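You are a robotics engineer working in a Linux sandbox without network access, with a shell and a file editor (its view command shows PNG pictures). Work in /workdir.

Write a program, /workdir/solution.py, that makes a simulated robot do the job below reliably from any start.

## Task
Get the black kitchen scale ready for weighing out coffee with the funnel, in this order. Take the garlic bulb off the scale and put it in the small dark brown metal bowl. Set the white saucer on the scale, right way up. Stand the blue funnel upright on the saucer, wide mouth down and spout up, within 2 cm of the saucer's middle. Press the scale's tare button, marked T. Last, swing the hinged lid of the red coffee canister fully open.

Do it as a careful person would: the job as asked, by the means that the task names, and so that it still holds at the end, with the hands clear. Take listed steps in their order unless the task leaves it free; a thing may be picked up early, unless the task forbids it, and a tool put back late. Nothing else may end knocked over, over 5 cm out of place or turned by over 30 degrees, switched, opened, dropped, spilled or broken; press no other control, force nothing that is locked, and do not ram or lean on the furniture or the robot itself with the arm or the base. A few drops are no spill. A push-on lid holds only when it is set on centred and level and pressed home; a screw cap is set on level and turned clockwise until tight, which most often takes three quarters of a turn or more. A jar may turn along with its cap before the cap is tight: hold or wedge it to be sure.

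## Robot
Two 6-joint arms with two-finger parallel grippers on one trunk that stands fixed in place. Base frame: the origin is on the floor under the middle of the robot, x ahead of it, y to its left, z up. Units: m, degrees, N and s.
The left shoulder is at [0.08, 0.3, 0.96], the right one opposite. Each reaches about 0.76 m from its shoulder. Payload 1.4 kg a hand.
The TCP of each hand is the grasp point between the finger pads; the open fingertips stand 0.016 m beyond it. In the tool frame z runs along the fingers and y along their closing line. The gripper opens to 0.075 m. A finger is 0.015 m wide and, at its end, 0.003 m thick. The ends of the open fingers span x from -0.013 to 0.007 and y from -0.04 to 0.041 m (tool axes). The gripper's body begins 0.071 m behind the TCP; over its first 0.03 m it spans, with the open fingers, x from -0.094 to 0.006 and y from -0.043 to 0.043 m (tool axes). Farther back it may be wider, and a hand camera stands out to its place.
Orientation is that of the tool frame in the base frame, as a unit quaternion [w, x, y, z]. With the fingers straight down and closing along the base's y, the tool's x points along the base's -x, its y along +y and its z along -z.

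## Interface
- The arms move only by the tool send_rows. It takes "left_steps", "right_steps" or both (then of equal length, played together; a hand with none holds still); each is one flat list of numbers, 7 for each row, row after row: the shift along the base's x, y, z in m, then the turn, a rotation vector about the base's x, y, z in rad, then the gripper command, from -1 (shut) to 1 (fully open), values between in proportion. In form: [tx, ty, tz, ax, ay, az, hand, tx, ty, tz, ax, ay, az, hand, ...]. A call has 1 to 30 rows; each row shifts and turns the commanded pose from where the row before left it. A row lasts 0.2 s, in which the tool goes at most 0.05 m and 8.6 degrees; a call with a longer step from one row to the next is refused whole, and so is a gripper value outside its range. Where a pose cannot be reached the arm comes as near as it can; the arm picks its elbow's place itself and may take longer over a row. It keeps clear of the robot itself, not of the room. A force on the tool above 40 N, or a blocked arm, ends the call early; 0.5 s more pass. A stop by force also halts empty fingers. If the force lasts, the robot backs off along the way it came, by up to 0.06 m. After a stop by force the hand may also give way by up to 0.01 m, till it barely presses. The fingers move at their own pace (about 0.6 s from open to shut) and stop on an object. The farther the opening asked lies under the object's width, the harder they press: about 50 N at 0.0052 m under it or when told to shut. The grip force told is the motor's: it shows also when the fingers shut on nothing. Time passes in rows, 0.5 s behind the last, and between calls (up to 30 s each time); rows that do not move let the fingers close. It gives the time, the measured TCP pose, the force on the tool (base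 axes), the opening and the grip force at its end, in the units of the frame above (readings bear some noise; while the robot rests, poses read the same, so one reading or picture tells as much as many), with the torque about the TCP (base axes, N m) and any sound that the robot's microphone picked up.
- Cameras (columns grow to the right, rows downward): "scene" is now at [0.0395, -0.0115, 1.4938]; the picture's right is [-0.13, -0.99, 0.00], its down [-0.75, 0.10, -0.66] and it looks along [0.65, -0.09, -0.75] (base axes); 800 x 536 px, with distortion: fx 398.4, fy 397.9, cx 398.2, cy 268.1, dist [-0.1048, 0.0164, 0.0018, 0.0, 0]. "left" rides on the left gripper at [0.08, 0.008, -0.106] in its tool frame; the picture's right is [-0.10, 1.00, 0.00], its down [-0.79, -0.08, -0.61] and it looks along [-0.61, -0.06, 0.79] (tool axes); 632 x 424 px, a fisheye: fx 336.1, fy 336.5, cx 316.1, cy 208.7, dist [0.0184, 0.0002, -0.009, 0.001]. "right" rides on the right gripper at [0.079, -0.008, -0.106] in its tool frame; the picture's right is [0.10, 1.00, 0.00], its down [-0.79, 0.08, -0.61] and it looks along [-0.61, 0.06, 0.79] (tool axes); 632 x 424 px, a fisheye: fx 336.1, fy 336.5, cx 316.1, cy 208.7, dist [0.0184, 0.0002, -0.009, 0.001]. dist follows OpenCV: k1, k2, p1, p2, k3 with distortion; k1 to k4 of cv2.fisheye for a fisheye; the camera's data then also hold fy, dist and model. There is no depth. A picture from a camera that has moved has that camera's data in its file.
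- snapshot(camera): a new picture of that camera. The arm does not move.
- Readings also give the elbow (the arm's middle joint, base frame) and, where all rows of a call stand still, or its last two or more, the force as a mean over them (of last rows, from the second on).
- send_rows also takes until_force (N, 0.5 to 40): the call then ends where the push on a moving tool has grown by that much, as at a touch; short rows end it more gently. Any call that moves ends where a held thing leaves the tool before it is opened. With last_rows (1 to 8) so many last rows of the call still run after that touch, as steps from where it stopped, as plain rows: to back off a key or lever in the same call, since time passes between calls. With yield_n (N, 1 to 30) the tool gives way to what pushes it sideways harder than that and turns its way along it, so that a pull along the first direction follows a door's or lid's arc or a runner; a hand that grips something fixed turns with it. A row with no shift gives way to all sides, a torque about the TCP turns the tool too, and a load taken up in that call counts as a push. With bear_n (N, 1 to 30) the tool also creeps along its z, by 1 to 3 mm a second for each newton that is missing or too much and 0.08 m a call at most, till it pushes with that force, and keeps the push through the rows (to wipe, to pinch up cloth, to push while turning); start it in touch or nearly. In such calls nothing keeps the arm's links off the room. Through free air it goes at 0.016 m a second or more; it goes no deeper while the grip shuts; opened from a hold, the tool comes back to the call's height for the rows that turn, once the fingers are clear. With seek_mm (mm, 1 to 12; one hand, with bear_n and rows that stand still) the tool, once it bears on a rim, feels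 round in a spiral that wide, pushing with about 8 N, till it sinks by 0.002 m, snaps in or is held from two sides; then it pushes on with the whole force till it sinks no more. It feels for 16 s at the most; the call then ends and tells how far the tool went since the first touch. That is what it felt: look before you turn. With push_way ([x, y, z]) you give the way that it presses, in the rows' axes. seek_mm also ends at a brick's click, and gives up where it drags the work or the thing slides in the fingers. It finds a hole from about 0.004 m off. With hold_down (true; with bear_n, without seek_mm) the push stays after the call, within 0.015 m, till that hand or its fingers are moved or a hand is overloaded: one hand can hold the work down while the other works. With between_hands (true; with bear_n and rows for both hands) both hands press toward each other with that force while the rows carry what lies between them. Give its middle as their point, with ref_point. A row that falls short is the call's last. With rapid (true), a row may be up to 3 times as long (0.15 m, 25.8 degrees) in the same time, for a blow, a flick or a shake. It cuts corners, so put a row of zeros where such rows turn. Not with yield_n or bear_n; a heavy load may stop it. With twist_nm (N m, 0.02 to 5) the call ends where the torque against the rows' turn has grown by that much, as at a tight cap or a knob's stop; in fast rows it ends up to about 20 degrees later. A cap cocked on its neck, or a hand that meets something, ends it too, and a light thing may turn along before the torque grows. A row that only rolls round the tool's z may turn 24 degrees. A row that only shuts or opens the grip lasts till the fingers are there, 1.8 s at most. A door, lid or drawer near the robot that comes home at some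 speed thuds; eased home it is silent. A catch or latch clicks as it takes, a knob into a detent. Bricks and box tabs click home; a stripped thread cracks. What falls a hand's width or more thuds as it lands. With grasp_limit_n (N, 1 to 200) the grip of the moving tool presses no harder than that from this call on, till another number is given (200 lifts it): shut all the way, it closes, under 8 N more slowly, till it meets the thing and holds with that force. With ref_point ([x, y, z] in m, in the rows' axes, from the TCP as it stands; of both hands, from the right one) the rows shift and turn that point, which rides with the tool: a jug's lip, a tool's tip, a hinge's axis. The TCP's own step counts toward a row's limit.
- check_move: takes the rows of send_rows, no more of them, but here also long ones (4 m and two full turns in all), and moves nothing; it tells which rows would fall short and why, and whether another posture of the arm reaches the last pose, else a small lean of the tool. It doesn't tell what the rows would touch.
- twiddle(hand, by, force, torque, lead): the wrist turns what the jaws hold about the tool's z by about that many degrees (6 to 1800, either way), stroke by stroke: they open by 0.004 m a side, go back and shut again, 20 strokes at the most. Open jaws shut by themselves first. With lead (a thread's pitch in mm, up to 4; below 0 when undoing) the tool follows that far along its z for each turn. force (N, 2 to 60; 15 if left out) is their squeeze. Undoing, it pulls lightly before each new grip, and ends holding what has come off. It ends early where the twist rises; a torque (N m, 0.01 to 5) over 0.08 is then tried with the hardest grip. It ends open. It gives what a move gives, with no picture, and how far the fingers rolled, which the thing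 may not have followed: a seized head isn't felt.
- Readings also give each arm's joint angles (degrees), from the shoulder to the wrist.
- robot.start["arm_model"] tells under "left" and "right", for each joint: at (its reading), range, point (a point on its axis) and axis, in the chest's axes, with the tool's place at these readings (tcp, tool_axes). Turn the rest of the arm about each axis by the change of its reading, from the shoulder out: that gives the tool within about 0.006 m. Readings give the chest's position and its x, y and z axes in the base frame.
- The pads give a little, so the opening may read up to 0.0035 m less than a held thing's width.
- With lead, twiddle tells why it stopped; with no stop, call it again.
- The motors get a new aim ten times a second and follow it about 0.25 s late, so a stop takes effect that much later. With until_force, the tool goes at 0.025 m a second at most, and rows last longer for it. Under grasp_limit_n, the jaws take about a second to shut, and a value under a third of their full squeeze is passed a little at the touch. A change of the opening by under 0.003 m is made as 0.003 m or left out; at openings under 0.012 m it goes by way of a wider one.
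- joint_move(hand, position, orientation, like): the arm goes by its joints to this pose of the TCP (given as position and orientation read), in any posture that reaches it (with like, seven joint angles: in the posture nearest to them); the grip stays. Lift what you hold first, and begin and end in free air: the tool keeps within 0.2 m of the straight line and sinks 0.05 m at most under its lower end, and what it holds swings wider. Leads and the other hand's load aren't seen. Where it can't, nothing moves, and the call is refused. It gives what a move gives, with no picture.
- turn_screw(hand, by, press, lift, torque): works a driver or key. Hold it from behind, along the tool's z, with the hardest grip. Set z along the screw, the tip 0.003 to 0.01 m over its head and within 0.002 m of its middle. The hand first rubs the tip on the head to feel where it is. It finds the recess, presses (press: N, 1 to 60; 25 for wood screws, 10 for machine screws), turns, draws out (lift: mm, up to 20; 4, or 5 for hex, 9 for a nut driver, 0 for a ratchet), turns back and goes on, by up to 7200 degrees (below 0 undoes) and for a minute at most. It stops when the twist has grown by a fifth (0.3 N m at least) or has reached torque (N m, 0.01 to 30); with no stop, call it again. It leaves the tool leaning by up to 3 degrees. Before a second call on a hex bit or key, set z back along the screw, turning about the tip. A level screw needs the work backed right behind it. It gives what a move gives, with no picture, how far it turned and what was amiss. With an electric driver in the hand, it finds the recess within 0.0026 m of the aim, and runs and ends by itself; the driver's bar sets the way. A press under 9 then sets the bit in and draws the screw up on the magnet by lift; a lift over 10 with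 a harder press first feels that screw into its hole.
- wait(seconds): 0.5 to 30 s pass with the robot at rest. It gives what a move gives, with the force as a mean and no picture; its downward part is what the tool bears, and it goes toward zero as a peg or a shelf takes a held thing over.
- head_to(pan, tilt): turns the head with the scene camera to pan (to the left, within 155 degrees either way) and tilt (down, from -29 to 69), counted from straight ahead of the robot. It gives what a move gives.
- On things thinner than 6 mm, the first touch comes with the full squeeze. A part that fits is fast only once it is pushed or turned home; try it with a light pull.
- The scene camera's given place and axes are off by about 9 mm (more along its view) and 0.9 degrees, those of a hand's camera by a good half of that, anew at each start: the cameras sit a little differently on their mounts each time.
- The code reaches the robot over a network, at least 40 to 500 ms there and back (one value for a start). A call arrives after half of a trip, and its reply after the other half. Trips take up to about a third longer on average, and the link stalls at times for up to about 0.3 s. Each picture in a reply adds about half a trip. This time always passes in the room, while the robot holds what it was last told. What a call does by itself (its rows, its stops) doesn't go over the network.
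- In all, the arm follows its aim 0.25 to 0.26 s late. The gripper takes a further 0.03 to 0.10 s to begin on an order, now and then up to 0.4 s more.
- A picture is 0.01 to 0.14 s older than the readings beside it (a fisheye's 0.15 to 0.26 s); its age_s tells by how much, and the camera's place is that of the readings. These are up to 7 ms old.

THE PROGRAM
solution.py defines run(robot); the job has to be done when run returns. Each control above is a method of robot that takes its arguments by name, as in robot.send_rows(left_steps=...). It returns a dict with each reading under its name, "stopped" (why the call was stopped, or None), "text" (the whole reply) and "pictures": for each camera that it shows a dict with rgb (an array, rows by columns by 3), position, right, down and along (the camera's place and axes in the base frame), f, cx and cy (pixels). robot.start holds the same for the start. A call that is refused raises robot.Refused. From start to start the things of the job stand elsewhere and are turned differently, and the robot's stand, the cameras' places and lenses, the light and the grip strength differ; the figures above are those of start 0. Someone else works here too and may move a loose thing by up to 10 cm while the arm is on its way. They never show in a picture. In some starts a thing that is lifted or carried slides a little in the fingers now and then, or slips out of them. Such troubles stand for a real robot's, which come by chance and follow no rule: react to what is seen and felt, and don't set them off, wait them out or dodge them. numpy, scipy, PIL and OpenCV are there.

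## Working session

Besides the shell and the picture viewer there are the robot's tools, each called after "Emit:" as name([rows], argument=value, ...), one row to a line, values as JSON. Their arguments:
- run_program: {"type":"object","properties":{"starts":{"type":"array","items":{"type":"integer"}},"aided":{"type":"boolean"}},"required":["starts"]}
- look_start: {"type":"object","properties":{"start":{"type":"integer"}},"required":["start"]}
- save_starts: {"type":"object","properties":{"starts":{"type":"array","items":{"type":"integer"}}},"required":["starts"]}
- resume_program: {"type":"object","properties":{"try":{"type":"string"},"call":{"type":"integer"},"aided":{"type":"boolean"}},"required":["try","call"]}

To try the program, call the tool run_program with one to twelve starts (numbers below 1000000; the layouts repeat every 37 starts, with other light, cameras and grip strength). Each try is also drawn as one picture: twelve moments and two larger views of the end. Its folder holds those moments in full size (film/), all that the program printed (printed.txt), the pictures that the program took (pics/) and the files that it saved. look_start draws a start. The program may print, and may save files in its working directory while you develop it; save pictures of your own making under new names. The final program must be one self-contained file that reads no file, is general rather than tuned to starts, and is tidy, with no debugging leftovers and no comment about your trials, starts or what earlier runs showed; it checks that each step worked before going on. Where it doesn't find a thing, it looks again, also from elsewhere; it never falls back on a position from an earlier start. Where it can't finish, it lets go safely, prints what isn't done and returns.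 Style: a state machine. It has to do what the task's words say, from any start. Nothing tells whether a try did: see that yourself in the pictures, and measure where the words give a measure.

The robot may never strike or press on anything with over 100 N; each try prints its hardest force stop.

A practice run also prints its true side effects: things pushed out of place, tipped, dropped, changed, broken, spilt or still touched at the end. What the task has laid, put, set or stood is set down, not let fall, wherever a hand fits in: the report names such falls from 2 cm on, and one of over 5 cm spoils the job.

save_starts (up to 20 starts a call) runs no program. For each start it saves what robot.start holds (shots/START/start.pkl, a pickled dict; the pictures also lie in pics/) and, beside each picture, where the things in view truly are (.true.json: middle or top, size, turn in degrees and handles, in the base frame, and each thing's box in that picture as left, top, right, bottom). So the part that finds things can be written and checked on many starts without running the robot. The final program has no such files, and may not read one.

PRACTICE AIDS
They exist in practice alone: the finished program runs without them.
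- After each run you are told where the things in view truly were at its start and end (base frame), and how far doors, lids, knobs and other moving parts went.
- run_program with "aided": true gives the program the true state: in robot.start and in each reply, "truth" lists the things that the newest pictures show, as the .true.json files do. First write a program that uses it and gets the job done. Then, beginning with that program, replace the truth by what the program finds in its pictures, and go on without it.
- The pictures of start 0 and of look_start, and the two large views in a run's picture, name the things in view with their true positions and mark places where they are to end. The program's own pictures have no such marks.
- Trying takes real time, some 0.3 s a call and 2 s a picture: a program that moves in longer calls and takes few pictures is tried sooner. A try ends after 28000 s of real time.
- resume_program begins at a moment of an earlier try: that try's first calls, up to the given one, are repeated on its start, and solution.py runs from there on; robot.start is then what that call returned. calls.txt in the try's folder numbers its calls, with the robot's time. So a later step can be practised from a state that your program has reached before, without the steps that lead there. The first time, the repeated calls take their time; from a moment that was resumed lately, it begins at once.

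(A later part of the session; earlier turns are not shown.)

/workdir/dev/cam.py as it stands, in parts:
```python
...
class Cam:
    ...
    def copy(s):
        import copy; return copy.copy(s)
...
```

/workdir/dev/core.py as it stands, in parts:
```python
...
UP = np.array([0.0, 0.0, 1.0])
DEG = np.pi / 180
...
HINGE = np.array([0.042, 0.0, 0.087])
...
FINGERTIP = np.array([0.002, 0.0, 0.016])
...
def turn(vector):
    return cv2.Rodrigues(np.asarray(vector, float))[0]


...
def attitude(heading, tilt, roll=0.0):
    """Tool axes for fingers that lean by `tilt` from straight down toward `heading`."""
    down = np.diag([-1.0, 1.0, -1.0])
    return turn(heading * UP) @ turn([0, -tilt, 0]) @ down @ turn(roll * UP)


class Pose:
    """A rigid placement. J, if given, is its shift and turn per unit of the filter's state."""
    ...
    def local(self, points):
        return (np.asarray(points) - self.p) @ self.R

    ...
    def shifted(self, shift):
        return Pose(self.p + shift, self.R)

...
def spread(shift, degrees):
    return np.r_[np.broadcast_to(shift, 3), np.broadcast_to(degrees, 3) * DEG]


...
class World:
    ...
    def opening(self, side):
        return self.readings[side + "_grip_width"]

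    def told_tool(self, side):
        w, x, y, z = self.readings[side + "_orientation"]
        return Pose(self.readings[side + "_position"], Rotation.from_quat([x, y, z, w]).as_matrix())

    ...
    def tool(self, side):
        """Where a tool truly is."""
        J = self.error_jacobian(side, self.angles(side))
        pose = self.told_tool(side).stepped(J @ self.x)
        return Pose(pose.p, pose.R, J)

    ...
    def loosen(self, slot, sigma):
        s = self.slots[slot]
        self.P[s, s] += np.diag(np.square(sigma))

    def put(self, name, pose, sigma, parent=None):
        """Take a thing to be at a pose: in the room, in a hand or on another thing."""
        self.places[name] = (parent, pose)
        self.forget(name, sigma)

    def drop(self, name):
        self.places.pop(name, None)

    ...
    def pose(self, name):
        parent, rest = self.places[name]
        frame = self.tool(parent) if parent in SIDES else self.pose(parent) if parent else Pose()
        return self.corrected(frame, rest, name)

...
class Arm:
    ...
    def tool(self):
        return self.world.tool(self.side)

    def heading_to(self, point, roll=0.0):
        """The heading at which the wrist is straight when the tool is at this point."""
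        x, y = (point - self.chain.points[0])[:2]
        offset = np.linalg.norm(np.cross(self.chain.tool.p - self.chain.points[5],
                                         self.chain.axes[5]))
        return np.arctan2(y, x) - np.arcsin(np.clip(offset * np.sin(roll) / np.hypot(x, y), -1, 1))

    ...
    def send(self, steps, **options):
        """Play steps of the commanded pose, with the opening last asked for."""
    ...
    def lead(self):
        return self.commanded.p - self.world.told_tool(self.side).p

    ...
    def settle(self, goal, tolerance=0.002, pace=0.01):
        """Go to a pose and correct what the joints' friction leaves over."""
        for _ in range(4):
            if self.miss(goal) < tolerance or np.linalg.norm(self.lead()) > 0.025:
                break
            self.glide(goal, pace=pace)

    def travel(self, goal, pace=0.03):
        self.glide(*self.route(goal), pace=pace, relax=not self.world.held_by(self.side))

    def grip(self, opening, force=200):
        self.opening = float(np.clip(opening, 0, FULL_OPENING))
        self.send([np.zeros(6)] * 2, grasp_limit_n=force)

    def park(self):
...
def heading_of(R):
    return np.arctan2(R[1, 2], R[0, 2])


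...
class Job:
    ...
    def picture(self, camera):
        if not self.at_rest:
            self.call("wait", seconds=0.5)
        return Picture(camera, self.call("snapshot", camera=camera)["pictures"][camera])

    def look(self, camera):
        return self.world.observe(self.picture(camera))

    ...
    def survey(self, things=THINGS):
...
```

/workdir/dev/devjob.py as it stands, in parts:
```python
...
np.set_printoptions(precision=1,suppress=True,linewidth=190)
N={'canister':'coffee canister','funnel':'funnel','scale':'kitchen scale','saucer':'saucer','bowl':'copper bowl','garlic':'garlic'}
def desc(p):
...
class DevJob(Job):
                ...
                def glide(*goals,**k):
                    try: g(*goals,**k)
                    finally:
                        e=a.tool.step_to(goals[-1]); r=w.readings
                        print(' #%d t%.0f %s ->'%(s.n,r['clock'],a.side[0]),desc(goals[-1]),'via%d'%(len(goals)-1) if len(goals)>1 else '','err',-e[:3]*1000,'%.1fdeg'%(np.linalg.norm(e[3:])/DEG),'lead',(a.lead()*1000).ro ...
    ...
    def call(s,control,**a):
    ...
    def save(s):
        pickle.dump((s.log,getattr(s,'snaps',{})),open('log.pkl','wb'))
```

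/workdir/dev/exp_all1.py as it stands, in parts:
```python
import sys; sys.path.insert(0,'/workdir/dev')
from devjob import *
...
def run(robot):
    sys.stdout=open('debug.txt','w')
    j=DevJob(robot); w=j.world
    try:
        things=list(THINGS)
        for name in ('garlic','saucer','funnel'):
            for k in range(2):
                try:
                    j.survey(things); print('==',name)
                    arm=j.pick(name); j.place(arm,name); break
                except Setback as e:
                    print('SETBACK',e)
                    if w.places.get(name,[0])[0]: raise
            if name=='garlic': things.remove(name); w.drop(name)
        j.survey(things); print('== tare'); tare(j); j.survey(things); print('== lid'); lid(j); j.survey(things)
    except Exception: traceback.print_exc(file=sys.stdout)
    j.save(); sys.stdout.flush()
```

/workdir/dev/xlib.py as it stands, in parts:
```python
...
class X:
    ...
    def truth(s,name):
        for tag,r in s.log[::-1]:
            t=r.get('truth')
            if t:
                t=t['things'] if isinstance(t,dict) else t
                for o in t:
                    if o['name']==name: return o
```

View /workdir/pics/m.png

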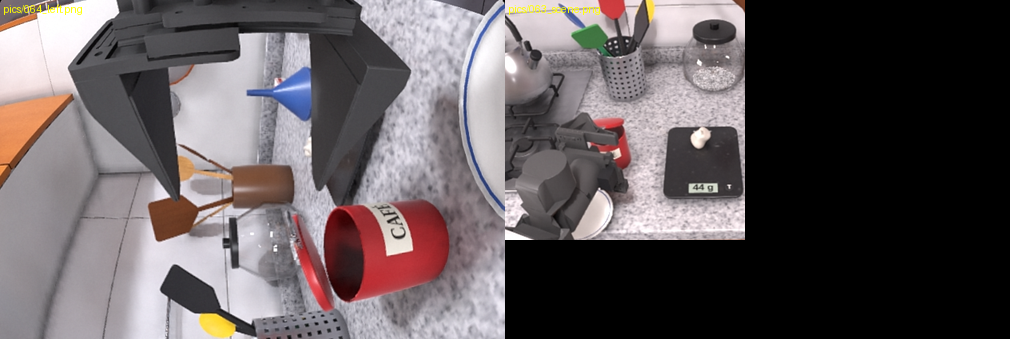

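```bash
cd /workdir && cat >> dev/devjob.py <<'E'
def resumed(robot,run,n):
    import glob
    log,snaps=pickle.load(open(glob.glob('/workdir/runs/'+run+'*')[0]+'/log.pkl','rb'))
    now=robot.start
    class Rb:
        start=log[0][2]
        def __getattr__(s,k): return getattr(robot,k)
    j=DevJob(Rb()); w=j.world
    x,P,pl,r=snaps[max(k for k in snaps if k<=n)]; w.x,w.P,w.places=x.copy(),P.copy(),dict(pl)
    for c,a,r in log[1:n+1]: w.readings={**w.readings,**r}
    j.n=n; j.log=log[:n+1]; j.snaps={k:v for k,v in snaps.items() if k<=n}
    for a in j.arms.values(): a.commanded=w.told_tool(a.side); a.opening=min(w.opening(a.side),.075)
    return j
def can(j):
    c=j.truth.get('coffee canister',{}); l=j.truth.get('coffee canister lid',{})
    return 'can',c.get('centre'),c.get('yaw'),c.get('tilt'),'lid',l.get('now')
E
cat > solution.py <<'E'
import sys; sys.path.insert(0,'/workdir/dev')
from devjob import *
def lid(j):
    w=j.world; arm=j.arms['left']; w.drop('saucer')
    w.put('lid',Pose(HINGE,turn([0,28.8*DEG,0])),spread(0,[0,2,0]),'canister'); w.loosen('canister',spread([.02,.02,0],[0,0,10])); j.look('left'); j.look('left')
    arm.opening=0
    def at(R,phi,rho,off=0.006): return Pose(w.pose('canister')(HINGE+turn([0,phi*DEG,0])@[-rho,0,-off])-R@FINGERTIP,R)
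    R=attitude(arm.heading_to(w.pose('canister').p,90*DEG),85*DEG,90*DEG)
    arm.travel(at(R,20,.13)); j.look('left'); arm.settle(at(R,20,.075))
    for phi in (35,50,65,80,92,100,105,110):
        arm.glide(at(R,phi,.072),pace=.005); j.picture('scene'); print(phi,w.readings.get('heard'),*can(j))
    arm.glide(arm.tool.shifted([-.06,0,0]),relax=True,pace=.01); j.call('wait',seconds=10)
    w.put('lid',Pose(HINGE,turn([0,105*DEG,0])),spread(0,[0,5,0]),'canister'); j.look('left'); print(*can(j)); arm.park(); j.look('scene')
def run(robot):
    sys.stdout=open('debug.txt','w')
    j=resumed(robot,'016',57); w=j.world
    try: lid(j)
    except Exception: traceback.print_exc(file=sys.stdout)
    j.save(); sys.stdout.flush()
E
```

```text
(no output)
```

Emit:
resume_program(try="016_start2", call=57, aided=true)

```text
start 2: the program ran to its end; ended at 122 s after 37 calls; force stops 0; side effects: coffee caddy was pushed out of place; picture: runs/017_start2/film.png
truly, at the start (base frame, m): garlic middle [0.632, 0.006, 0.936], turned -103.0 degrees; copper bowl middle [0.453, -0.265, 0.93], turned -108.0 degrees; saucer middle [0.46, 0.276, 0.911], turned -4.0 degrees; kitchen scale pan top [0.598, 0.0, 0.918], turned -90.0 degrees; funnel middle [0.629, -0.199, 0.962], turned -90.0 degrees; kitchen scale tare button middle [0.494, -0.055, 0.919], slid to -0.0 (shut 0.0, open 0.002); coffee canister lid middle [0.658, 0.2, 0.989], turned to -0.0 degrees (shut 0.0, open 105.0); front right gas knob middle [0.56, 0.55, 0.919], turned to 0.0 degrees (shut 0.0, open 180.0); coffee canister middle [0.66, 0.2, 0.942], turned -90.0 degrees; matches box middle [0.68, -0.34, 0.915], turned -90.0 degrees; utensil unit top drawer middle [0.644, -0.215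, 0.719], slid to 0.0 (shut 0.0, open 0.43); back right gas knob middle [0.56, 0.613, 0.919], turned to 0.0 degrees (shut 0.0, open 180.0); kitchen scale middle [0.58, 0.0, 0.909], turned -90.0 degrees
truly, at the end (base frame, m): garlic middle [0.632, 0.006, 0.936], turned -103.0 degrees; copper bowl middle [0.453, -0.265, 0.93], turned -108.0 degrees; saucer middle [0.434, 0.252, 0.911], turned 74.0 degrees; kitchen scale pan top [0.598, 0.0, 0.918], turned -90.0 degrees; funnel middle [0.629, -0.199, 0.962], turned -90.0 degrees; kitchen scale tare button middle [0.494, -0.055, 0.919], slid to -0.0 (shut 0.0, open 0.002); coffee canister lid middle [0.652, 0.211, 1.03], turned to 105.0 degrees (shut 0.0, open 105.0); silicone pot grip middle [0.35, -0.542, 1.051], turned -90.0 degrees; silicone pot grip middle [0.35, -0.626, 1.051], turned -90.0 degrees; oven function knob middle [0.391, -0.577, 1.18], turned to 0.0 degrees (shut 0.0, open 120.0); coffee canister middle [0.597, 0.209, 0.942], turned -87.0 degrees; front right gas knob middle [0.56, 0.55, 0.919], turned to 0.0 degrees (shut 0.0, open 180.0); strainer middle [0.6, -0.423, 1.291], turned -90.0 degrees
truly, parts that move: kitchen scale tare button slides from 0 (shut) to 2 (open) mm: -0 at the start, -0 to -0 on the way, -0 at the end; coffee canister lid turns from 0 (shut) to 105 (open) degrees: -0 at the start, -0 to 105 on the way, 105 at the end; front right gas knob turns from 0 (shut) to 180 (open) degrees: 0 at the start, 0 to 0 on the way, 0 at the end; utensil unit top drawer slides from 0 (shut) to 430 (open) mm: 0 at the start, 0 to 0 on the way, 0 at the end; back right gas knob turns from 0 (shut) to 180 (open) degrees: 0 at the start, 0 to 0 on the way, 0 at the end; kettle whistle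 turns from 0 (shut) to 70 (open) degrees: -0 at the start, -0 to -0 on the way, -0 at the end; oven function knob turns from 0 (shut) to 120 (open) degrees: 0 at the start, 0 to 0 on the way, 0 at the end
```

```bash
cd /workdir && cut -c1-150 runs/017*/debug.txt
```

```text
 #58 look left  can+(-1 0 -0) lid+28 fun+(3 10 -1) sca? bow? gar? FF
 #59 look left  can+(-1 -0 -0) lid+28 fun+(3 10 -1) sca? bow? gar? FF
 #60 t77 l -> (490 210 1027) h-14 t85 r90 via1 err [-1.4  2.8  5. ] 0.9deg lead [ 1. -3. -5.] F [-0.  1.  2.] w0.0
 #62 look left  can+(-1 -0 -0) lid+28 fun? sca+(0 0 -0) bow? gar+(3 -0 3) 
 #63 t80 l -> (541 214 1008) h-14 t85 r90  err [-3.7 -2.1 -6.1] 1.0deg lead [ 5. -1.  1.] F [-4.  1.  2.] w0.0
 #64 t82 l -> (541 214 1008) h-14 t85 r90  err [ 0.3  0.  -0.1] 0.4deg lead [ 5. -1.  1.] F [-2.  1. -1.] w0.0
 #65 t83 l -> (551 214 1025) h-14 t85 r90  err [ 1.1  0.1 -6.9] 0.4deg lead [ 4. -1.  8.] F [-1. -1. -2.] w0.0
35 None can [0.597, 0.209, 0.942] -87.0 0 lid 29.1
 #68 t86 l -> (563 215 1040) h-14 t85 r90  err [ 0.  -0.  -6.8] 1.4deg lead [ 4. -1. 15.] F [ 0. -1. -3.] w0.0
50 None can [0.597, 0.209, 0.942] -87.0 0 lid 44.2
 #71 t89 l -> (578 216 1051) h-14 t85 r90  err [-1.1 -1.3  6.9] 1.0deg lead [5. 1. 8.] F [-2. -0. -2.] w0.0
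65 None can [0.597, 0.209, 0.942] -87.0 0 lid 64.8
 #74 t92 l -> (595 218 1058) h-14 t85 r90  err [ 0.1 -0.7 10.8] 1.6deg lead [ 5.  1. -3.] F [-5.  0.  1.] w0.0
80 None can [0.597, 0.209, 0.942] -87.0 0 lid 78.6
 #77 t95 l -> (610 219 1060) h-14 t85 r90  err [ 0.7 -0.8  9.5] 1.6deg lead [  5.   2. -13.] F [-4.  1.  1.] w0.0
92 None can [0.597, 0.209, 0.942] -87.0 0 lid 89.4
 #80 t97 l -> (620 219 1060) h-14 t85 r90  err [-0.8  1.2 -6.3] 1.0deg lead [ 5.  1. -7.] F [-6.  1. -1.] w0.0
100 None can [0.597, 0.209, 0.942] -87.0 0 lid 97.2
 #83 t100 l -> (626 220 1059) h-14 t85 r90  err [ 0.2  0.5 -4.6] 1.4deg lead [ 5.  0. -2.] F [-4.  1. -0.] w0.0
105 None can [0.597, 0.209, 0.942] -87.0 0 lid 103.3
 #86 t102 l -> (633 220 1058) h-14 t85 r90  err [-1.3 -0.2 -1.7] 0.4deg lead [ 6.  0. -0.] F [-6.  1.  0.] w0.0
110 None can [0.598, 0.209, 0.943] -87.0 1 lid 105.0
 #89 t106 l -> (571 220 1056) h-14 t85 r90  err [-0.6  1.5 -4.3] 0.6deg lead [ 0. -1.  4.] F [ 4. -1. -1.] w0.0
 #91 look left  can+(-1 -0 -0) lid+104 fun? sca? bow? gar+(3 -0 3) 
can [0.597, 0.209, 0.942] -87.0 0 lid 105.0
 #92 t121 l -> (230 300 1050) h0 t22 r0 via1 err [-1.7  1.  -1.1] 0.4deg lead [ 2. -2.  1.] F [ 0. -0. -2.] w0.0
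 #94 look scene  can+(-1 0 -0) lid+104 fun+(2 10 -0) sca+ bow+(5 -3 -1) gar+(3 -0 3) 
```

```bash
cd /workdir && cat > solution.py <<'E'
import sys; sys.path.insert(0,'/workdir/dev')
from devjob import *
def lid(j):
    w=j.world; arm=j.arms['left']; j.look('left')
    R=attitude(arm.heading_to(w.pose('canister').p,90*DEG),86*DEG,90*DEG)
    def at(x,z): return Pose(w.pose('canister')([x,0,z])-R@[0.001,-0.0375*np.sign(R[2,1]),0.016],R)
    arm.travel(at(-.08,.048)); j.look('left')
    for h in (.075,.095,.12,.15):
        arm.settle(at(-.046,.046)); j.look('left'); arm.settle(at(-.046,.046),tolerance=.001)
        try: arm.send([np.r_[0,0,z,0,0,0] for z in (h,.036-h)]+[np.zeros(6)]*2,rapid=True)
        except Setback as e: print(e)
        hd=w.readings.get('heard'); j.picture('scene'); print('FLICK',h,hd,*can(j),w.pose('canister').local(arm.tool([0.001,-0.0375*np.sign(R[2,1]),0.016]))*1000)
        if j.truth['coffee canister lid']['now']>1: break
        arm.glide(at(-.09,.06),relax=True,pace=.01)
        w.loosen('canister',spread([.02,.02,0],[0,0,10])); j.look('left')
def run(robot):
    sys.stdout=open('debug.txt','w')
    j=DevJob(robot); w=j.world
    try:
        j.survey(); print('== lid'); lid(j)
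    except Exception: traceback.print_exc(file=sys.stdout)
    j.save(); sys.stdout.flush()
E
```

```text
(no output)
```

Emit:
run_program(starts=[1,3,7,19,38], aided=true)

```text
start 1: the program ran to its end; ended at 93 s after 58 calls; force stops 0; side effects: coffee caddy tipped; coffee caddy was pushed out of place; coffee caddy is still touched; picture: runs/018_start1/film.png
truly, at the start (base frame, m): garlic middle [0.638, -0.026, 0.936], turned 109.0 degrees; copper bowl middle [0.505, -0.315, 0.93], turned -76.0 degrees; saucer middle [0.48, 0.245, 0.911], turned -112.0 degrees; kitchen scale pan top [0.598, 0.0, 0.918], turned -90.0 degrees; funnel middle [0.674, -0.181, 0.962], turned -90.0 degrees; kitchen scale tare button middle [0.494, -0.055, 0.919], slid to -0.0 (shut 0.0, open 0.002); coffee canister lid middle [0.658, 0.2, 0.989], turned to -0.0 degrees (shut 0.0, open 105.0); silicone pot grip middle [0.35, -0.542, 1.051], turned -90.0 degrees; front right gas knob middle [0.56, 0.55, 0.919], turned to 0.0 degrees (shut 0.0, open 180.0); coffee canister middle [0.66, 0.2, 0.942], turned -90.0 degrees; silicone pot grip middle [0.35, -0.626, 1.051], turned -90.0 degrees; matches box middle [0.68, -0.34, 0.915], turned -90.0 degrees; utensil unit top drawer middle [0.644, -0.215, 0.719], slid to 0.0 (shut 0.0, open 0.43); back right gas knob middle [0.56, 0.613, 0.919], turned to 0.0 degrees (shut 0.0, open 180.0); kitchen scale middle [0.58, 0.0, 0.909], turned -90.0 degrees; oven function knob middle [0.391, -0.577, 1.18], turned to 0.0 degrees (shut 0.0, open 120.0)
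truly, at the end (base frame, m): garlic middle [0.638, -0.026, 0.936], turned 109.0 degrees; copper bowl middle [0.505, -0.315, 0.93], turned -76.0 degrees; saucer middle [0.469, 0.244, 0.911], turned -106.0 degrees; kitchen scale pan top [0.598, 0.0, 0.918], turned -90.0 degrees; funnel middle [0.674, -0.181, 0.962], turned -90.0 degrees; kitchen scale tare button middle [0.494, -0.055, 0.919], slid to -0.0 (shut 0.0, open 0.002); coffee canister lid middle [0.63, 0.198, 0.974], turned to -0.0 degrees (shut 0.0, open 105.0); coffee canister middle [0.589, 0.197, 0.953], turned -84.0 degrees; kitchen scale middle [0.58, 0.0, 0.909], turned -90.0 degrees; silicone pot grip middle [0.35, -0.542, 1.051], turned -90.0 degrees; spatula middle [0.842, 0.246, 1.027], turned -141.0 degrees; spatula middle [0.833, 0.186, 1.039], turned -126.0 degrees; utensil caddy middle [0.876, 0.217, 0.97], turned -90.0 degrees; oven function knob middle [0.391, -0.577, 1.18], turned to 0.0 degrees (shut 0.0, open 120.0); kettle whistle middle [0.811, 0.416, 1.069], turned to -0.0 degrees (shut 0.0, open 70.0); silicone pot grip middle [0.35, -0.626, 1.051], turned -90.0 degrees
truly, parts that move: kitchen scale tare button slides from 0 (shut) to 2 (open) mm: -0 at the start, -0 to -0 on the way, -0 at the end; coffee canister lid turns from 0 (shut) to 105 (open) degrees: -0 at the start, -0 to -0 on the way, -0 at the end; front right gas knob turns from 0 (shut) to 180 (open) degrees: 0 at the start, 0 to 0 on the way, 0 at the end; utensil unit top drawer slides from 0 (shut) to 430 (open) mm: 0 at the start, 0 to 0 on the way, 0 at the end; back right gas knob turns from 0 (shut) to 180 (open) degrees: 0 at the start, 0 to 0 on the way, 0 at the end; oven function knob turns from 0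 (shut) to 120 (open) degrees: 0 at the start, 0 to 0 on the way, 0 at the end; kettle whistle turns from 0 (shut) to 70 (open) degrees: -0 at the start, -0 to -0 on the way, -0 at the end

start 3: the program ran to its end; ended at 80 s after 59 calls; force stops 0; side effects: coffee caddy tipped; coffee caddy was pushed out of place; coffee caddy is still touched; picture: runs/018_start3/film.png
truly, at the start (base frame, m): garlic middle [0.599, -0.031, 0.936], turned -111.0 degrees; copper bowl middle [0.461, -0.217, 0.93], turned -80.0 degrees; saucer middle [0.473, 0.205, 0.911], turned -27.0 degrees; kitchen scale pan top [0.598, -0.05, 0.918], turned -90.0 degrees; funnel middle [0.618, -0.231, 0.962], turned -90.0 degrees; kitchen scale tare button middle [0.494, -0.105, 0.919], slid to -0.0 (shut 0.0, open 0.002); coffee canister lid middle [0.658, 0.15, 0.989], turned to -0.0 degrees (shut 0.0, open 105.0); front right gas knob middle [0.56, 0.5, 0.919], turned to 0.0 degrees (shut 0.0, open 180.0); back right gas knob middle [0.56, 0.563, 0.919], turned to 0.0 degrees (shut 0.0, open 180.0); kitchen scale middle [0.58, -0.05, 0.909], turned -90.0 degrees; utensil unit top drawer middle [0.644, -0.265, 0.719], slid to 0.0 (shut 0.0, open 0.43); matches box middle [0.68, -0.39, 0.915], turned -90.0 degrees; coffee canister middle [0.66, 0.15, 0.942], turned -90.0 degrees; back middle gas knob middle [0.56, 0.625, 0.919], turned to 0.0 degrees (shut 0.0, open 180.0)
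truly, at the end (base frame, m): garlic middle [0.599, -0.031, 0.936], turned -111.0 degrees; copper bowl middle [0.461, -0.217, 0.93], turned -80.0 degrees; saucer middle [0.451, 0.21, 0.911], turned -34.0 degrees; kitchen scale pan top [0.598, -0.05, 0.918], turned -90.0 degrees; funnel middle [0.618, -0.231, 0.962], turned -90.0 degrees; kitchen scale tare button middle [0.494, -0.105, 0.919], slid to -0.0 (shut 0.0, open 0.002); coffee canister lid middle [0.597, 0.088, 0.949], turned to -0.0 degrees (shut 0.0, open 105.0); coffee canister middle [0.567, 0.123, 0.944], turned -133.0 degrees; kitchen scale middle [0.58, -0.05, 0.909], turned -90.0 degrees; spatula middle [0.833, 0.136, 1.039], turned -126.0 degrees; spatula middle [0.842, 0.196, 1.027], turned -141.0 degrees; silicone pot grip middle [0.35, -0.592, 1.051], turned -90.0 degrees; utensil caddy middle [0.876, 0.167, 0.97], turned -90.0 degrees; kettle whistle middle [0.811, 0.366, 1.069], turned to -0.0 degrees (shut 0.0, open 70.0); serving spoon middle [0.889, 0.211, 1.035], turned -156.0 degrees; front right gas knob middle [0.56, 0.5, 0.919], turned to 0.0 degrees (shut 0.0, open 180.0)
truly, parts that move: kitchen scale tare button slides from 0 (shut) to 2 (open) mm: -0 at the start, -0 to -0 on the way, -0 at the end; coffee canister lid turns from 0 (shut) to 105 (open) degrees: -0 at the start, -0 to -0 on the way, -0 at the end; front right gas knob turns from 0 (shut) to 180 (open) degrees: 0 at the start, 0 to 0 on the way, 0 at the end; back right gas knob turns from 0 (shut) to 180 (open) degrees: 0 at the start, 0 to 0 on the way, 0 at the end; utensil unit top drawer slides from 0 (shut) to 430 (open) mm: 0 at the start, 0 to 0 on the way, 0 at the end; back middle gas knob turns from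 0 (shut) to 180 (open) degrees: 0 at the start, 0 to 0 on the way, 0 at the end; kettle whistle turns from 0 (shut) to 70 (open) degrees: -0 at the start, -0 to -0 on the way, -0 at the end

start 7: the program ran to its end; ended at 70 s after 49 calls; force stops 0; side effects: coffee caddy tipped; coffee caddy was pushed out of place; coffee caddy is still touched; picture: runs/018_start7/film.png
truly, at the start (base frame, m): garlic middle [0.493, 0.042, 0.936], turned 162.0 degrees; copper bowl middle [0.369, -0.187, 0.93], turned -42.0 degrees; saucer middle [0.371, 0.219, 0.911], turned 108.0 degrees; kitchen scale pan top [0.498, 0.0, 0.918], turned -90.0 degrees; funnel middle [0.574, -0.219, 0.962], turned -90.0 degrees; kitchen scale tare button middle [0.394, -0.055, 0.919], slid to -0.0 (shut 0.0, open 0.002); coffee canister lid middle [0.558, 0.2, 0.989], turned to -0.0 degrees (shut 0.0, open 105.0); matches box middle [0.58, -0.34, 0.915], turned -90.0 degrees; strainer middle [0.5, -0.423, 1.291], turned -90.0 degrees; wooden spoon middle [0.747, -0.198, 1.05], turned -162.0 degrees; coffee canister middle [0.56, 0.2, 0.942], turned -90.0 degrees; tea strainer middle [0.67, -0.434, 1.279], turned -90.0 degrees; kitchen scale middle [0.48, 0.0, 0.909], turned -90.0 degrees; spoon crock middle [0.795, -0.2, 0.975], turned -90.0 degrees; utensil unit top drawer middle [0.544, -0.215, 0.719], slid to 0.0 (shut 0.0, open 0.43); wooden spoon middle [0.801, -0.273, 1.089], turned -147.0 degrees
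truly, at the end (base frame, m): garlic middle [0.493, 0.042, 0.936], turned 162.0 degrees; copper bowl middle [0.369, -0.187, 0.93], turned -42.0 degrees; saucer middle [0.324, 0.226, 0.911], turned 94.0 degrees; kitchen scale pan top [0.498, 0.0, 0.918], turned -90.0 degrees; funnel middle [0.574, -0.219, 0.962], turned -90.0 degrees; kitchen scale tare button middle [0.394, -0.055, 0.919], slid to -0.0 (shut 0.0, open 0.002); coffee canister lid middle [0.49, 0.195, 0.944], turned to 0.0 degrees (shut 0.0, open 105.0); coffee canister middle [0.444, 0.202, 0.94], turned -97.0 degrees; silicone pot grip middle [0.25, -0.542, 1.051], turned -90.0 degrees; kitchen scale middle [0.48, 0.0, 0.909], turned -90.0 degrees; spatula middle [0.733, 0.186, 1.039], turned -126.0 degrees; spatula middle [0.742, 0.246, 1.027], turned -141.0 degrees; oven function knob middle [0.291, -0.577, 1.18], turned to 0.0 degrees (shut 0.0, open 120.0); silicone pot grip middle [0.25, -0.626, 1.051], turned -90.0 degrees; utensil caddy middle [0.776, 0.217, 0.97], turned -90.0 degrees; kettle whistle middle [0.711, 0.416, 1.069], turned to -0.0 degrees (shut 0.0, open 70.0)
truly, parts that move: kitchen scale tare button slides from 0 (shut) to 2 (open) mm: -0 at the start, -0 to -0 on the way, -0 at the end; coffee canister lid turns from 0 (shut) to 105 (open) degrees: -0 at the start, -0 to -0 on the way, 0 at the end; utensil unit top drawer slides from 0 (shut) to 430 (open) mm: 0 at the start, 0 to 0 on the way, 0 at the end; front right gas knob turns from 0 (shut) to 180 (open) degrees: 0 at the start, 0 to 0 on the way, 0 at the end; back right gas knob turns from 0 (shut) to 180 (open) degrees: 0 at the start, 0 to 0 on the way, 0 at the end; kettle whistle turns from 0 (shut) to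 70 (open) degrees: -0 at the start, -0 to -0 on the way, -0 at the end; oven function knob turns from 0 (shut) to 120 (open) degrees: 0 at the start, 0 to 0 on the way, 0 at the end

start 19: the program ran to its end; ended at 71 s after 57 calls; force stops 0; side effects: coffee caddy tipped; coffee caddy was pushed out of place; coffee caddy is still touched; picture: runs/018_start19/film.png
truly, at the start (base frame, m): garlic middle [0.668, 0.102, 0.936], turned -90.0 degrees; copper bowl middle [0.518, -0.175, 0.93], turned 140.0 degrees; saucer middle [0.547, 0.33, 0.911], turned -84.0 degrees; kitchen scale pan top [0.648, 0.05, 0.918], turned -90.0 degrees; funnel middle [0.662, -0.175, 0.962], turned -90.0 degrees; kitchen scale tare button middle [0.544, -0.005, 0.919], slid to -0.0 (shut 0.0, open 0.002); coffee canister lid middle [0.708, 0.25, 0.989], turned to -0.0 degrees (shut 0.0, open 105.0); coffee canister middle [0.71, 0.25, 0.942], turned -90.0 degrees; silicone pot grip middle [0.4, -0.575, 1.051], turned -90.0 degrees; matches box middle [0.73, -0.29, 0.915], turned -90.0 degrees; kitchen scale middle [0.63, 0.05, 0.909], turned -90.0 degrees; utensil unit top drawer middle [0.694, -0.165, 0.719], slid to 0.0 (shut 0.0, open 0.43); front right gas knob middle [0.61, 0.6, 0.919], turned to 0.0 degrees (shut 0.0, open 180.0); oven function knob middle [0.441, -0.527, 1.18], turned to 0.0 degrees (shut 0.0, open 120.0); oven door middle [0.458, -0.697, 0.888], turned to -0.0 degrees (shut 0.0, open 88.0); back right gas knob middle [0.61, 0.663, 0.919], turned to 0.0 degrees (shut 0.0, open 180.0)
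truly, at the end (base frame, m): garlic middle [0.668, 0.102, 0.936], turned -90.0 degrees; copper bowl middle [0.518, -0.175, 0.93], turned 140.0 degrees; saucer middle [0.524, 0.341, 0.911], turned -103.0 degrees; kitchen scale pan top [0.648, 0.05, 0.918], turned -90.0 degrees; funnel middle [0.662, -0.175, 0.962], turned -90.0 degrees; kitchen scale tare button middle [0.544, -0.005, 0.919], slid to -0.0 (shut 0.0, open 0.002); coffee canister lid middle [0.607, 0.182, 0.942], turned to -0.0 degrees (shut 0.0, open 105.0); coffee canister middle [0.574, 0.214, 0.94], turned -125.0 degrees; kitchen scale middle [0.63, 0.05, 0.909], turned -90.0 degrees; silicone pot grip middle [0.4, -0.492, 1.051], turned -90.0 degrees; spatula middle [0.883, 0.236, 1.039], turned -126.0 degrees; spatula middle [0.892, 0.296, 1.027], turned -141.0 degrees; silicone pot grip middle [0.4, -0.575, 1.051], turned -90.0 degrees; oven function knob middle [0.441, -0.527, 1.18], turned to 0.0 degrees (shut 0.0, open 120.0); utensil caddy middle [0.926, 0.267, 0.97], turned -90.0 degrees; kettle whistle middle [0.861, 0.466, 1.069], turned to -0.0 degrees (shut 0.0, open 70.0)
truly, parts that move: kitchen scale tare button slides from 0 (shut) to 2 (open) mm: -0 at the start, -0 to -0 on the way, -0 at the end; coffee canister lid turns from 0 (shut) to 105 (open) degrees: -0 at the start, -0 to -0 on the way, -0 at the end; utensil unit top drawer slides from 0 (shut) to 430 (open) mm: 0 at the start, 0 to 0 on the way, 0 at the end; front right gas knob turns from 0 (shut) to 180 (open) degrees: 0 at the start, 0 to 0 on the way, 0 at the end; oven function knob turns from 0 (shut) to 120 (open) degrees: 0 at the start, 0 to 0 on the way, 0 at the end; oven door turns from 0 (shut) to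 88 (open) degrees: -0 at the start, -0 to -0 on the way, -0 at the end; back right gas knob turns from 0 (shut) to 180 (open) degrees: 0 at the start, 0 to 0 on the way, 0 at the end; kettle whistle turns from 0 (shut) to 70 (open) degrees: -0 at the start, -0 to -0 on the way, -0 at the end

start 38: the program ran to its end; ended at 48 s after 34 calls; force stops 0; side effects: none; picture: runs/018_start38/film.png
truly, at the start (base frame, m): garlic middle [0.638, -0.026, 0.936], turned 109.0 degrees; copper bowl middle [0.505, -0.315, 0.93], turned -76.0 degrees; saucer middle [0.48, 0.245, 0.911], turned -112.0 degrees; kitchen scale pan top [0.598, 0.0, 0.918], turned -90.0 degrees; funnel middle [0.674, -0.181, 0.962], turned -90.0 degrees; kitchen scale tare button middle [0.494, -0.055, 0.919], slid to -0.0 (shut 0.0, open 0.002); coffee canister lid middle [0.658, 0.2, 0.989], turned to -0.0 degrees (shut 0.0, open 105.0); silicone pot grip middle [0.35, -0.542, 1.051], turned -90.0 degrees; front right gas knob middle [0.56, 0.55, 0.919], turned to 0.0 degrees (shut 0.0, open 180.0); coffee canister middle [0.66, 0.2, 0.942], turned -90.0 degrees; matches box middle [0.68, -0.34, 0.915], turned -90.0 degrees; utensil unit top drawer middle [0.644, -0.215, 0.719], slid to 0.0 (shut 0.0, open 0.43); back right gas knob middle [0.56, 0.613, 0.919], turned to 0.0 degrees (shut 0.0, open 180.0); kitchen scale middle [0.58, 0.0, 0.909], turned -90.0 degrees
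truly, at the end (base frame, m): garlic middle [0.638, -0.026, 0.936], turned 109.0 degrees; copper bowl middle [0.505, -0.315, 0.93], turned -76.0 degrees; saucer middle [0.479, 0.244, 0.911], turned -109.0 degrees; kitchen scale pan top [0.598, 0.0, 0.918], turned -90.0 degrees; funnel middle [0.674, -0.181, 0.962], turned -90.0 degrees; kitchen scale tare button middle [0.494, -0.055, 0.919], slid to -0.0 (shut 0.0, open 0.002); coffee canister lid middle [0.652, 0.202, 1.009], turned to 27.8 degrees (shut 0.0, open 105.0); coffee canister middle [0.649, 0.201, 0.942], turned -88.0 degrees; spatula middle [0.842, 0.246, 1.027], turned -141.0 degrees; kitchen scale middle [0.58, 0.0, 0.909], turned -90.0 degrees; spatula middle [0.833, 0.186, 1.039], turned -126.0 degrees; silicone pot grip middle [0.35, -0.542, 1.051], turned -90.0 degrees; utensil caddy middle [0.876, 0.217, 0.97], turned -90.0 degrees; serving spoon middle [0.889, 0.261, 1.035], turned -156.0 degrees; kettle whistle middle [0.811, 0.416, 1.069], turned to -0.0 degrees (shut 0.0, open 70.0); serving spoon middle [0.886, 0.18, 1.023], turned -147.0 degrees
truly, parts that move: kitchen scale tare button slides from 0 (shut) to 2 (open) mm: -0 at the start, -0 to -0 on the way, -0 at the end; coffee canister lid turns from 0 (shut) to 105 (open) degrees: -0 at the start, -0 to 27.8 on the way, 27.8 at the end; front right gas knob turns from 0 (shut) to 180 (open) degrees: 0 at the start, 0 to 0 on the way, 0 at the end; utensil unit top drawer slides from 0 (shut) to 430 (open) mm: 0 at the start, 0 to 0 on the way, 0 at the end; back right gas knob turns from 0 (shut) to 180 (open) degrees: 0 at the start, 0 to 0 on the way, 0 at the end; kettle whistle turns from 0 (shut) to 70 (open) degrees: -0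 at the start, -0 to -0 on the way, -0 at the end
```

```bash
cd /workdir && for d in runs/018*; do echo $d; grep -v -e look -e '->' $d/debug.txt | cut -c1-150; done
```

```text
runs/018_start1
== lid
FLICK 0.075 None can [0.653, 0.201, 0.944] -89.0 3 lid 0.0 [-47.3  -0.1  90.3]
FLICK 0.095 None can [0.635, 0.204, 0.956] -91.0 28 lid -0.0 [-43.8  -3.1 101.7]
FLICK 0.12 None can [0.584, 0.205, 0.94] -87.0 88 lid 0.0 [-46.5   0.3  93.7]
FLICK 0.15 None can [0.609, 0.198, 0.94] -87.0 88 lid 0.0 [-48.8  -0.4  85.1]
runs/018_start19
== lid
FLICK 0.075 None can [0.705, 0.25, 0.942] -90.0 0 lid -0.0 [-48.   -1.   86.8]
FLICK 0.095 None can [0.688, 0.251, 0.954] -91.0 23 lid -0.0 [-42.9  -0.7 105.1]
FLICK 0.12 None can [0.602, 0.237, 0.941] -122.0 89 lid 0.0 [-42.   -1.5 102.9]
FLICK 0.15 None can [0.568, 0.216, 0.94] -124.0 88 lid -0.0 [-90.6   1.3  97. ]
runs/018_start3
== lid
FLICK 0.075 None can [0.652, 0.151, 0.944] -88.0 3 lid 0.0 [-47.1   0.1  90.1]
FLICK 0.095 None can [0.63, 0.154, 0.957] -91.0 33 lid -0.0 [-39.6  -2.5 110.1]
FLICK 0.12 None can [0.566, 0.142, 0.94] -129.0 88 lid 0.0 [-47.9   1.2  94. ]
FLICK 0.15 None can [0.587, 0.138, 0.94] -132.0 88 lid 0.0 [-40.2   5.1  87.1]
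runs/018_start38
== lid
FLICK 0.075 None can [0.653, 0.201, 0.943] -88.0 1 lid 0.0 [-45.3   1.2  88.7]
FLICK 0.095 None can [0.649, 0.201, 0.942] -88.0 0 lid 27.8 [-40.7  -0.7  90.4]
runs/018_start7
== lid
FLICK 0.075 None can [0.555, 0.202, 0.942] -86.0 0 lid -0.0 [-46.7  -0.1  86.2]
FLICK 0.095 None can [0.458, 0.208, 0.941] -93.0 90 lid 0.0 [-39.2  -2.7 107.5]
FLICK 0.12 None can [0.432, 0.205, 0.94] -98.0 88 lid 0.0 [-86.3   0.6 103. ]
FLICK 0.15 None can [0.438, 0.203, 0.94] -97.0 88 lid 0.0 [-87.7   2.2 102.2]
```

```bash
cd /workdir && cat > solution.py <<'E'
import sys; sys.path.insert(0,'/workdir/dev')
from devjob import *
def hold(h,t,z,a=0.0135):
    R=attitude(h*DEG,t*DEG); ah=np.array([np.cos(h*DEG),np.sin(h*DEG),0])
    return Pose(-a*ah+z*UP-R@[-0.0046,0,0.016],R)
def lid(j):
    w=j.world; L=j.arms['left']; j.look('left')
    for h,t,z,f in ((-11,58,.052,25),(11,58,.052,25),(-15,58,.052,25),(6,58,.052,25),(-19,58,.052,25)):
        def H(a): return w.pose('canister')@hold(h,t,z,a)
        L.travel(H(.04)); j.look('left'); L.settle(H(.022),tolerance=.0012); j.look('left')
        L.glide(H(.005),pace=.003); w.loosen('canister',spread([.003,.003,0],[0,0,3])); j.look('left'); print('IN',h,*can(j),w.pose('canister').local(L.tool([-0.0046,0,0.016]))*1000,'heading %.1f'%(heading_of(L.tool.R)/DEG))
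        try:
            L.grip(0,f); j.picture('left'); print('GRIP',f,*can(j),w.opening('left'),w.readings['left_gripper_force'])
            L.send([np.r_[-.004,0,0,0,0,0]]*6+[np.zeros(6)]*2); j.picture('left'); print('PULL',*can(j),w.opening('left'),L.lead()*1000)
            L.send([np.r_[0,0,-.005,0,0,0]]*6+[np.zeros(6)]*2); j.picture('left'); print('DOWN',*can(j),w.opening('left'),L.lead()*1000,w.readings['left_ft_force'])
            L.send([np.r_[0,0,.005,0,0,0]]*6+[np.zeros(6)]*2)
        except Setback as e: print(e); j.picture('left'); print('LOST',*can(j))
        L.grip(0.075); L.glide(L.tool.shifted([-.04,0,.005]),relax=True,pace=.01)
        w.loosen('canister',spread([.02,.02,0],[0,0,10])); j.look('left'); j.look('left')
def run(robot):
    sys.stdout=open('debug.txt','w')
    j=DevJob(robot); w=j.world
    try:
        j.survey(); print('== lid'); lid(j)
    except Exception: traceback.print_exc(file=sys.stdout)
    j.save(); sys.stdout.flush()
E
```

```text
(no output)
```

Emit:
run_program(starts=[16], aided=true)

```text
start 16: the program ran to its end; ended at 167 s after 121 calls; force stops 0; side effects: coffee caddy was pushed out of place; picture: runs/019_start16/film.png
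truly, at the start (base frame, m): garlic middle [0.541, -0.011, 0.936], turned 178.0 degrees; copper bowl middle [0.442, -0.318, 0.93], turned -106.0 degrees; saucer middle [0.436, 0.222, 0.911], turned 22.0 degrees; kitchen scale pan top [0.548, 0.0, 0.918], turned -90.0 degrees; funnel middle [0.532, -0.172, 0.962], turned -90.0 degrees; kitchen scale tare button middle [0.444, -0.055, 0.919], slid to -0.0 (shut 0.0, open 0.002); coffee canister lid middle [0.608, 0.2, 0.989], turned to -0.0 degrees (shut 0.0, open 105.0); front right gas knob middle [0.51, 0.55, 0.919], turned to 0.0 degrees (shut 0.0, open 180.0); coffee canister middle [0.61, 0.2, 0.942], turned -90.0 degrees; kitchen scale middle [0.53, 0.0, 0.909], turned -90.0 degrees; utensil unit top drawer middle [0.594, -0.215, 0.719], slid to 0.0 (shut 0.0, open 0.43); matches box middle [0.63, -0.34, 0.915], turned -90.0 degrees; silicone pot grip middle [0.3, -0.542, 1.051], turned -90.0 degrees; back right gas knob middle [0.51, 0.613, 0.919], turned to 0.0 degrees (shut 0.0, open 180.0); back middle gas knob middle [0.51, 0.675, 0.919], turned to 0.0 degrees (shut 0.0, open 180.0)
truly, at the end (base frame, m): garlic middle [0.541, -0.011, 0.936], turned 178.0 degrees; copper bowl middle [0.442, -0.318, 0.93], turned -106.0 degrees; saucer middle [0.436, 0.222, 0.911], turned 22.0 degrees; kitchen scale pan top [0.548, 0.0, 0.918], turned -90.0 degrees; funnel middle [0.532, -0.172, 0.962], turned -90.0 degrees; kitchen scale tare button middle [0.444, -0.055, 0.919], slid to -0.0 (shut 0.0, open 0.002); coffee canister lid middle [0.682, 0.242, 0.989], turned to -0.0 degrees (shut 0.0, open 105.0); coffee canister middle [0.684, 0.243, 0.942], turned -60.0 degrees; spatula middle [0.792, 0.246,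 1.027], turned -141.0 degrees; utensil caddy middle [0.826, 0.217, 0.97], turned -90.0 degrees; spatula middle [0.783, 0.186, 1.039], turned -126.0 degrees; serving spoon middle [0.839, 0.261, 1.035], turned -156.0 degrees; silicone pot grip middle [0.3, -0.542, 1.051], turned -90.0 degrees; kettle whistle middle [0.761, 0.416, 1.069], turned to -0.0 degrees (shut 0.0, open 70.0); kitchen scale middle [0.53, 0.0, 0.909], turned -90.0 degrees; serving spoon middle [0.836, 0.18, 1.023], turned -147.0 degrees
truly, parts that move: kitchen scale tare button slides from 0 (shut) to 2 (open) mm: -0 at the start, -0 to -0 on the way, -0 at the end; coffee canister lid turns from 0 (shut) to 105 (open) degrees: -0 at the start, -0 to -0 on the way, -0 at the end; front right gas knob turns from 0 (shut) to 180 (open) degrees: 0 at the start, 0 to 0 on the way, 0 at the end; utensil unit top drawer slides from 0 (shut) to 430 (open) mm: 0 at the start, 0 to 0 on the way, 0 at the end; back right gas knob turns from 0 (shut) to 180 (open) degrees: 0 at the start, 0 to 0 on the way, 0 at the end; back middle gas knob turns from 0 (shut) to 180 (open) degrees: 0 at the start, 0 to 0 on the way, 0 at the end; kettle whistle turns from 0 (shut) to 70 (open) degrees: -0 at the start, -0 to -0 on the way, -0 at the end
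```

```bash
cd /workdir && for d in runs/019*; do grep -v -e look -e '->' -e ' grip ' -e STOPPED $d/debug.txt | cut -c1-130; done
```

```text
== lid
IN -11 can [0.643, 0.195, 0.943] -65.0 0 lid 0.0 [-5.2  0.5 53.2] heading -9.2
GRIP 25 can [0.659, 0.206, 0.943] -71.0 0 lid 0.0 0.0 0.3
PULL can [0.659, 0.206, 0.942] -71.0 0 lid -0.0 0.0 [-1.3 -1.3  6.4]
DOWN can [0.659, 0.206, 0.942] -71.0 0 lid -0.0 0.0 [-1.6 -1.4 -7.3] [0.7, 0.9, 4.2]
IN 11 can [0.661, 0.206, 0.942] -71.0 0 lid -0.0 [-9.5 -3.  51.5] heading 30.9
the left arm was stopped: stopped in row 1 (left hand): the held thing left the tool; the commanded pose is now the measured one
LOST can [0.687, 0.218, 0.943] -61.0 0 lid -0.0
IN -15 can [0.688, 0.218, 0.943] -61.0 0 lid -0.0 [-6.1  2.5 54.3] heading 9.3
GRIP 25 can [0.688, 0.218, 0.943] -61.0 0 lid 0.0 0.0737 20.7
PULL can [0.675, 0.221, 0.943] -60.0 1 lid 0.0 0.0737 [-6.5  0.7 -3.8]
DOWN can [0.68, 0.222, 0.943] -59.0 0 lid -0.0 0.0737 [-12.5  -1.  -30.7] [2.4, -1.5, 4.6]
IN 6 can [0.674, 0.223, 0.943] -62.0 0 lid -0.0 [-8.6 -1.6 53.2] heading 35.4
the left arm was stopped: stopped in row 1 (left hand): the held thing left the tool; the commanded pose is now the measured one
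LOST can [0.699, 0.238, 0.943] -56.0 0 lid 0.0
IN -19 can [0.702, 0.239, 0.942] -56.0 0 lid -0.0 [-1.7  0.8 49.6] heading 8.0
GRIP 25 can [0.702, 0.239, 0.943] -56.0 0 lid -0.0 0.0744 21.4
PULL can [0.686, 0.242, 0.943] -56.0 0 lid 0.0 0.0741 [-7.4 -0.1 -5.6]
DOWN can [0.691, 0.242, 0.942] -56.0 0 lid -0.0 0.0741 [-12.8  -0.4 -33.2] [2.1, 0.3, 5.0]
```

```bash
cd /workdir && grep -e 'look left' -e '^IN' -e '^LOST' -e '^GRIP' runs/019*/debug.txt | sed 's/ fun.*//' | cut -c1-110; sed -n '/== lid/,/^IN/p' runs/019*/debug.txt | cut -c1-150
```

```text
 #6 look left  can+(2 1 1) lid+0
 #9 look left  can+(-2 1 1) lid+0
 #13 look left  canX(-17 8 -0) lidX0
 #16 look left  canX(-29 6 -0) lidX0
IN -11 can [0.643, 0.195, 0.943] -65.0 0 lid 0.0 [-5.2  0.5 53.2] heading -9.2
GRIP 25 can [0.659, 0.206, 0.943] -71.0 0 lid 0.0 0.0 0.3
 #30 look left  can+(-2 1 -0) lid+0
 #31 look left  can+(-1 1 -0) lid+0
 #34 look left  can+(-1 1 -0) lid+0
 #38 look left  can+(-2 1 -0) lid+0
 #41 look left  can+(-2 1 -0) lidX0
IN 11 can [0.661, 0.206, 0.942] -71.0 0 lid -0.0 [-9.5 -3.  51.5] heading 30.9
LOST can [0.687, 0.218, 0.943] -61.0 0 lid -0.0
 #48 look left  can+(-1 -1 -0) lid+0
 #49 look left  can+(-1 -0 -0) lid+0
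 #52 look left  canX(-1 0 -0) lid+0
 #58 look left  can+(-1 0 -0) lidX0
 #61 look left  can+(-1 0 -1) lidX0
IN -15 can [0.688, 0.218, 0.943] -61.0 0 lid -0.0 [-6.1  2.5 54.3] heading 9.3
GRIP 25 can [0.688, 0.218, 0.943] -61.0 0 lid 0.0 0.0737 20.7
 #75 look left  can+(-2 -0 -1) lid+0
 #76 look left  can+(-2 -0 -1) lid+0
 #79 look left  can+(-1 1 -1) lid+0
 #83 look left  can+(-1 1 -0) lid+0
 #86 look left  can+(-1 1 -0) lidX0
IN 6 can [0.674, 0.223, 0.943] -62.0 0 lid -0.0 [-8.6 -1.6 53.2] heading 35.4
LOST can [0.699, 0.238, 0.943] -56.0 0 lid 0.0
 #93 look left  can+(-3 -1 -0) lid+0
 #94 look left  can+(-3 -1 -0) lid+0
 #97 look left  can+(-3 1 -1) lid+0
 #103 look left  can+(-2 1 -1) lid+0
 #106 look left  can+(-7 -1 -0) lidX0
IN -19 can [0.702, 0.239, 0.942] -56.0 0 lid -0.0 [-1.7  0.8 49.6] heading 8.0
GRIP 25 can [0.702, 0.239, 0.943] -56.0 0 lid -0.0 0.0744 21.4
 #120 look left  can+(-2 -0 -1) lid+0
 #121 look left  can+(-1 -0 -1) lid+0
== lid
 #6 look left  can+(2 1 1) lid+0 fun+(0 11 -0) sca+(0 0 -1) sau+(0 -1 -1) bow+(3 -0 -0) gar+(3 -1 1) FF
 #7 t17 l -> (559 211 957) h-10 t58 r0 via1 err [-4.4  1.8 -1.3] 1.1deg lead [ 5. -2.  1.] F [-5.  1.  0.] w75.0
 #9 look left  can+(-2 1 1) lid+0 fun? scaX(0 0 -1) sau+(1 -0 -1) bow? gar+(0 -2 1) FF
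 #10 t21 l -> (577 207 957) h-9 t58 r0  err [ 1.1 -1.2  0.2] 1.4deg lead [ 4. -0.  1.] F [-3.  1.  1.] w75.0
 #11 t22 l -> (577 207 957) h-9 t58 r0  err [ 0.6 -0.8 -0.4] 0.1deg lead [3. 1. 1.] F [-4.  1. -2.] w75.0
 #13 look left  canX(-17 8 -0) lidX0 fun? sca+(0 0 -0) sau+(1 -0 -1) bow? gar+(-0 -2 1) FF
 #14 t27 l -> (594 205 956) h-9 t58 r0  err [-0.4 -0.1  1. ] 0.2deg lead [3. 1. 0.] F [-6.  0.  0.] w75.0
 #16 look left  canX(-29 6 -0) lidX0 fun? sca+(0 0 -0) sau? bow? gar? FF
IN -11 can [0.643, 0.195, 0.943] -65.0 0 lid 0.0 [-5.2  0.5 53.2] heading -9.2
```

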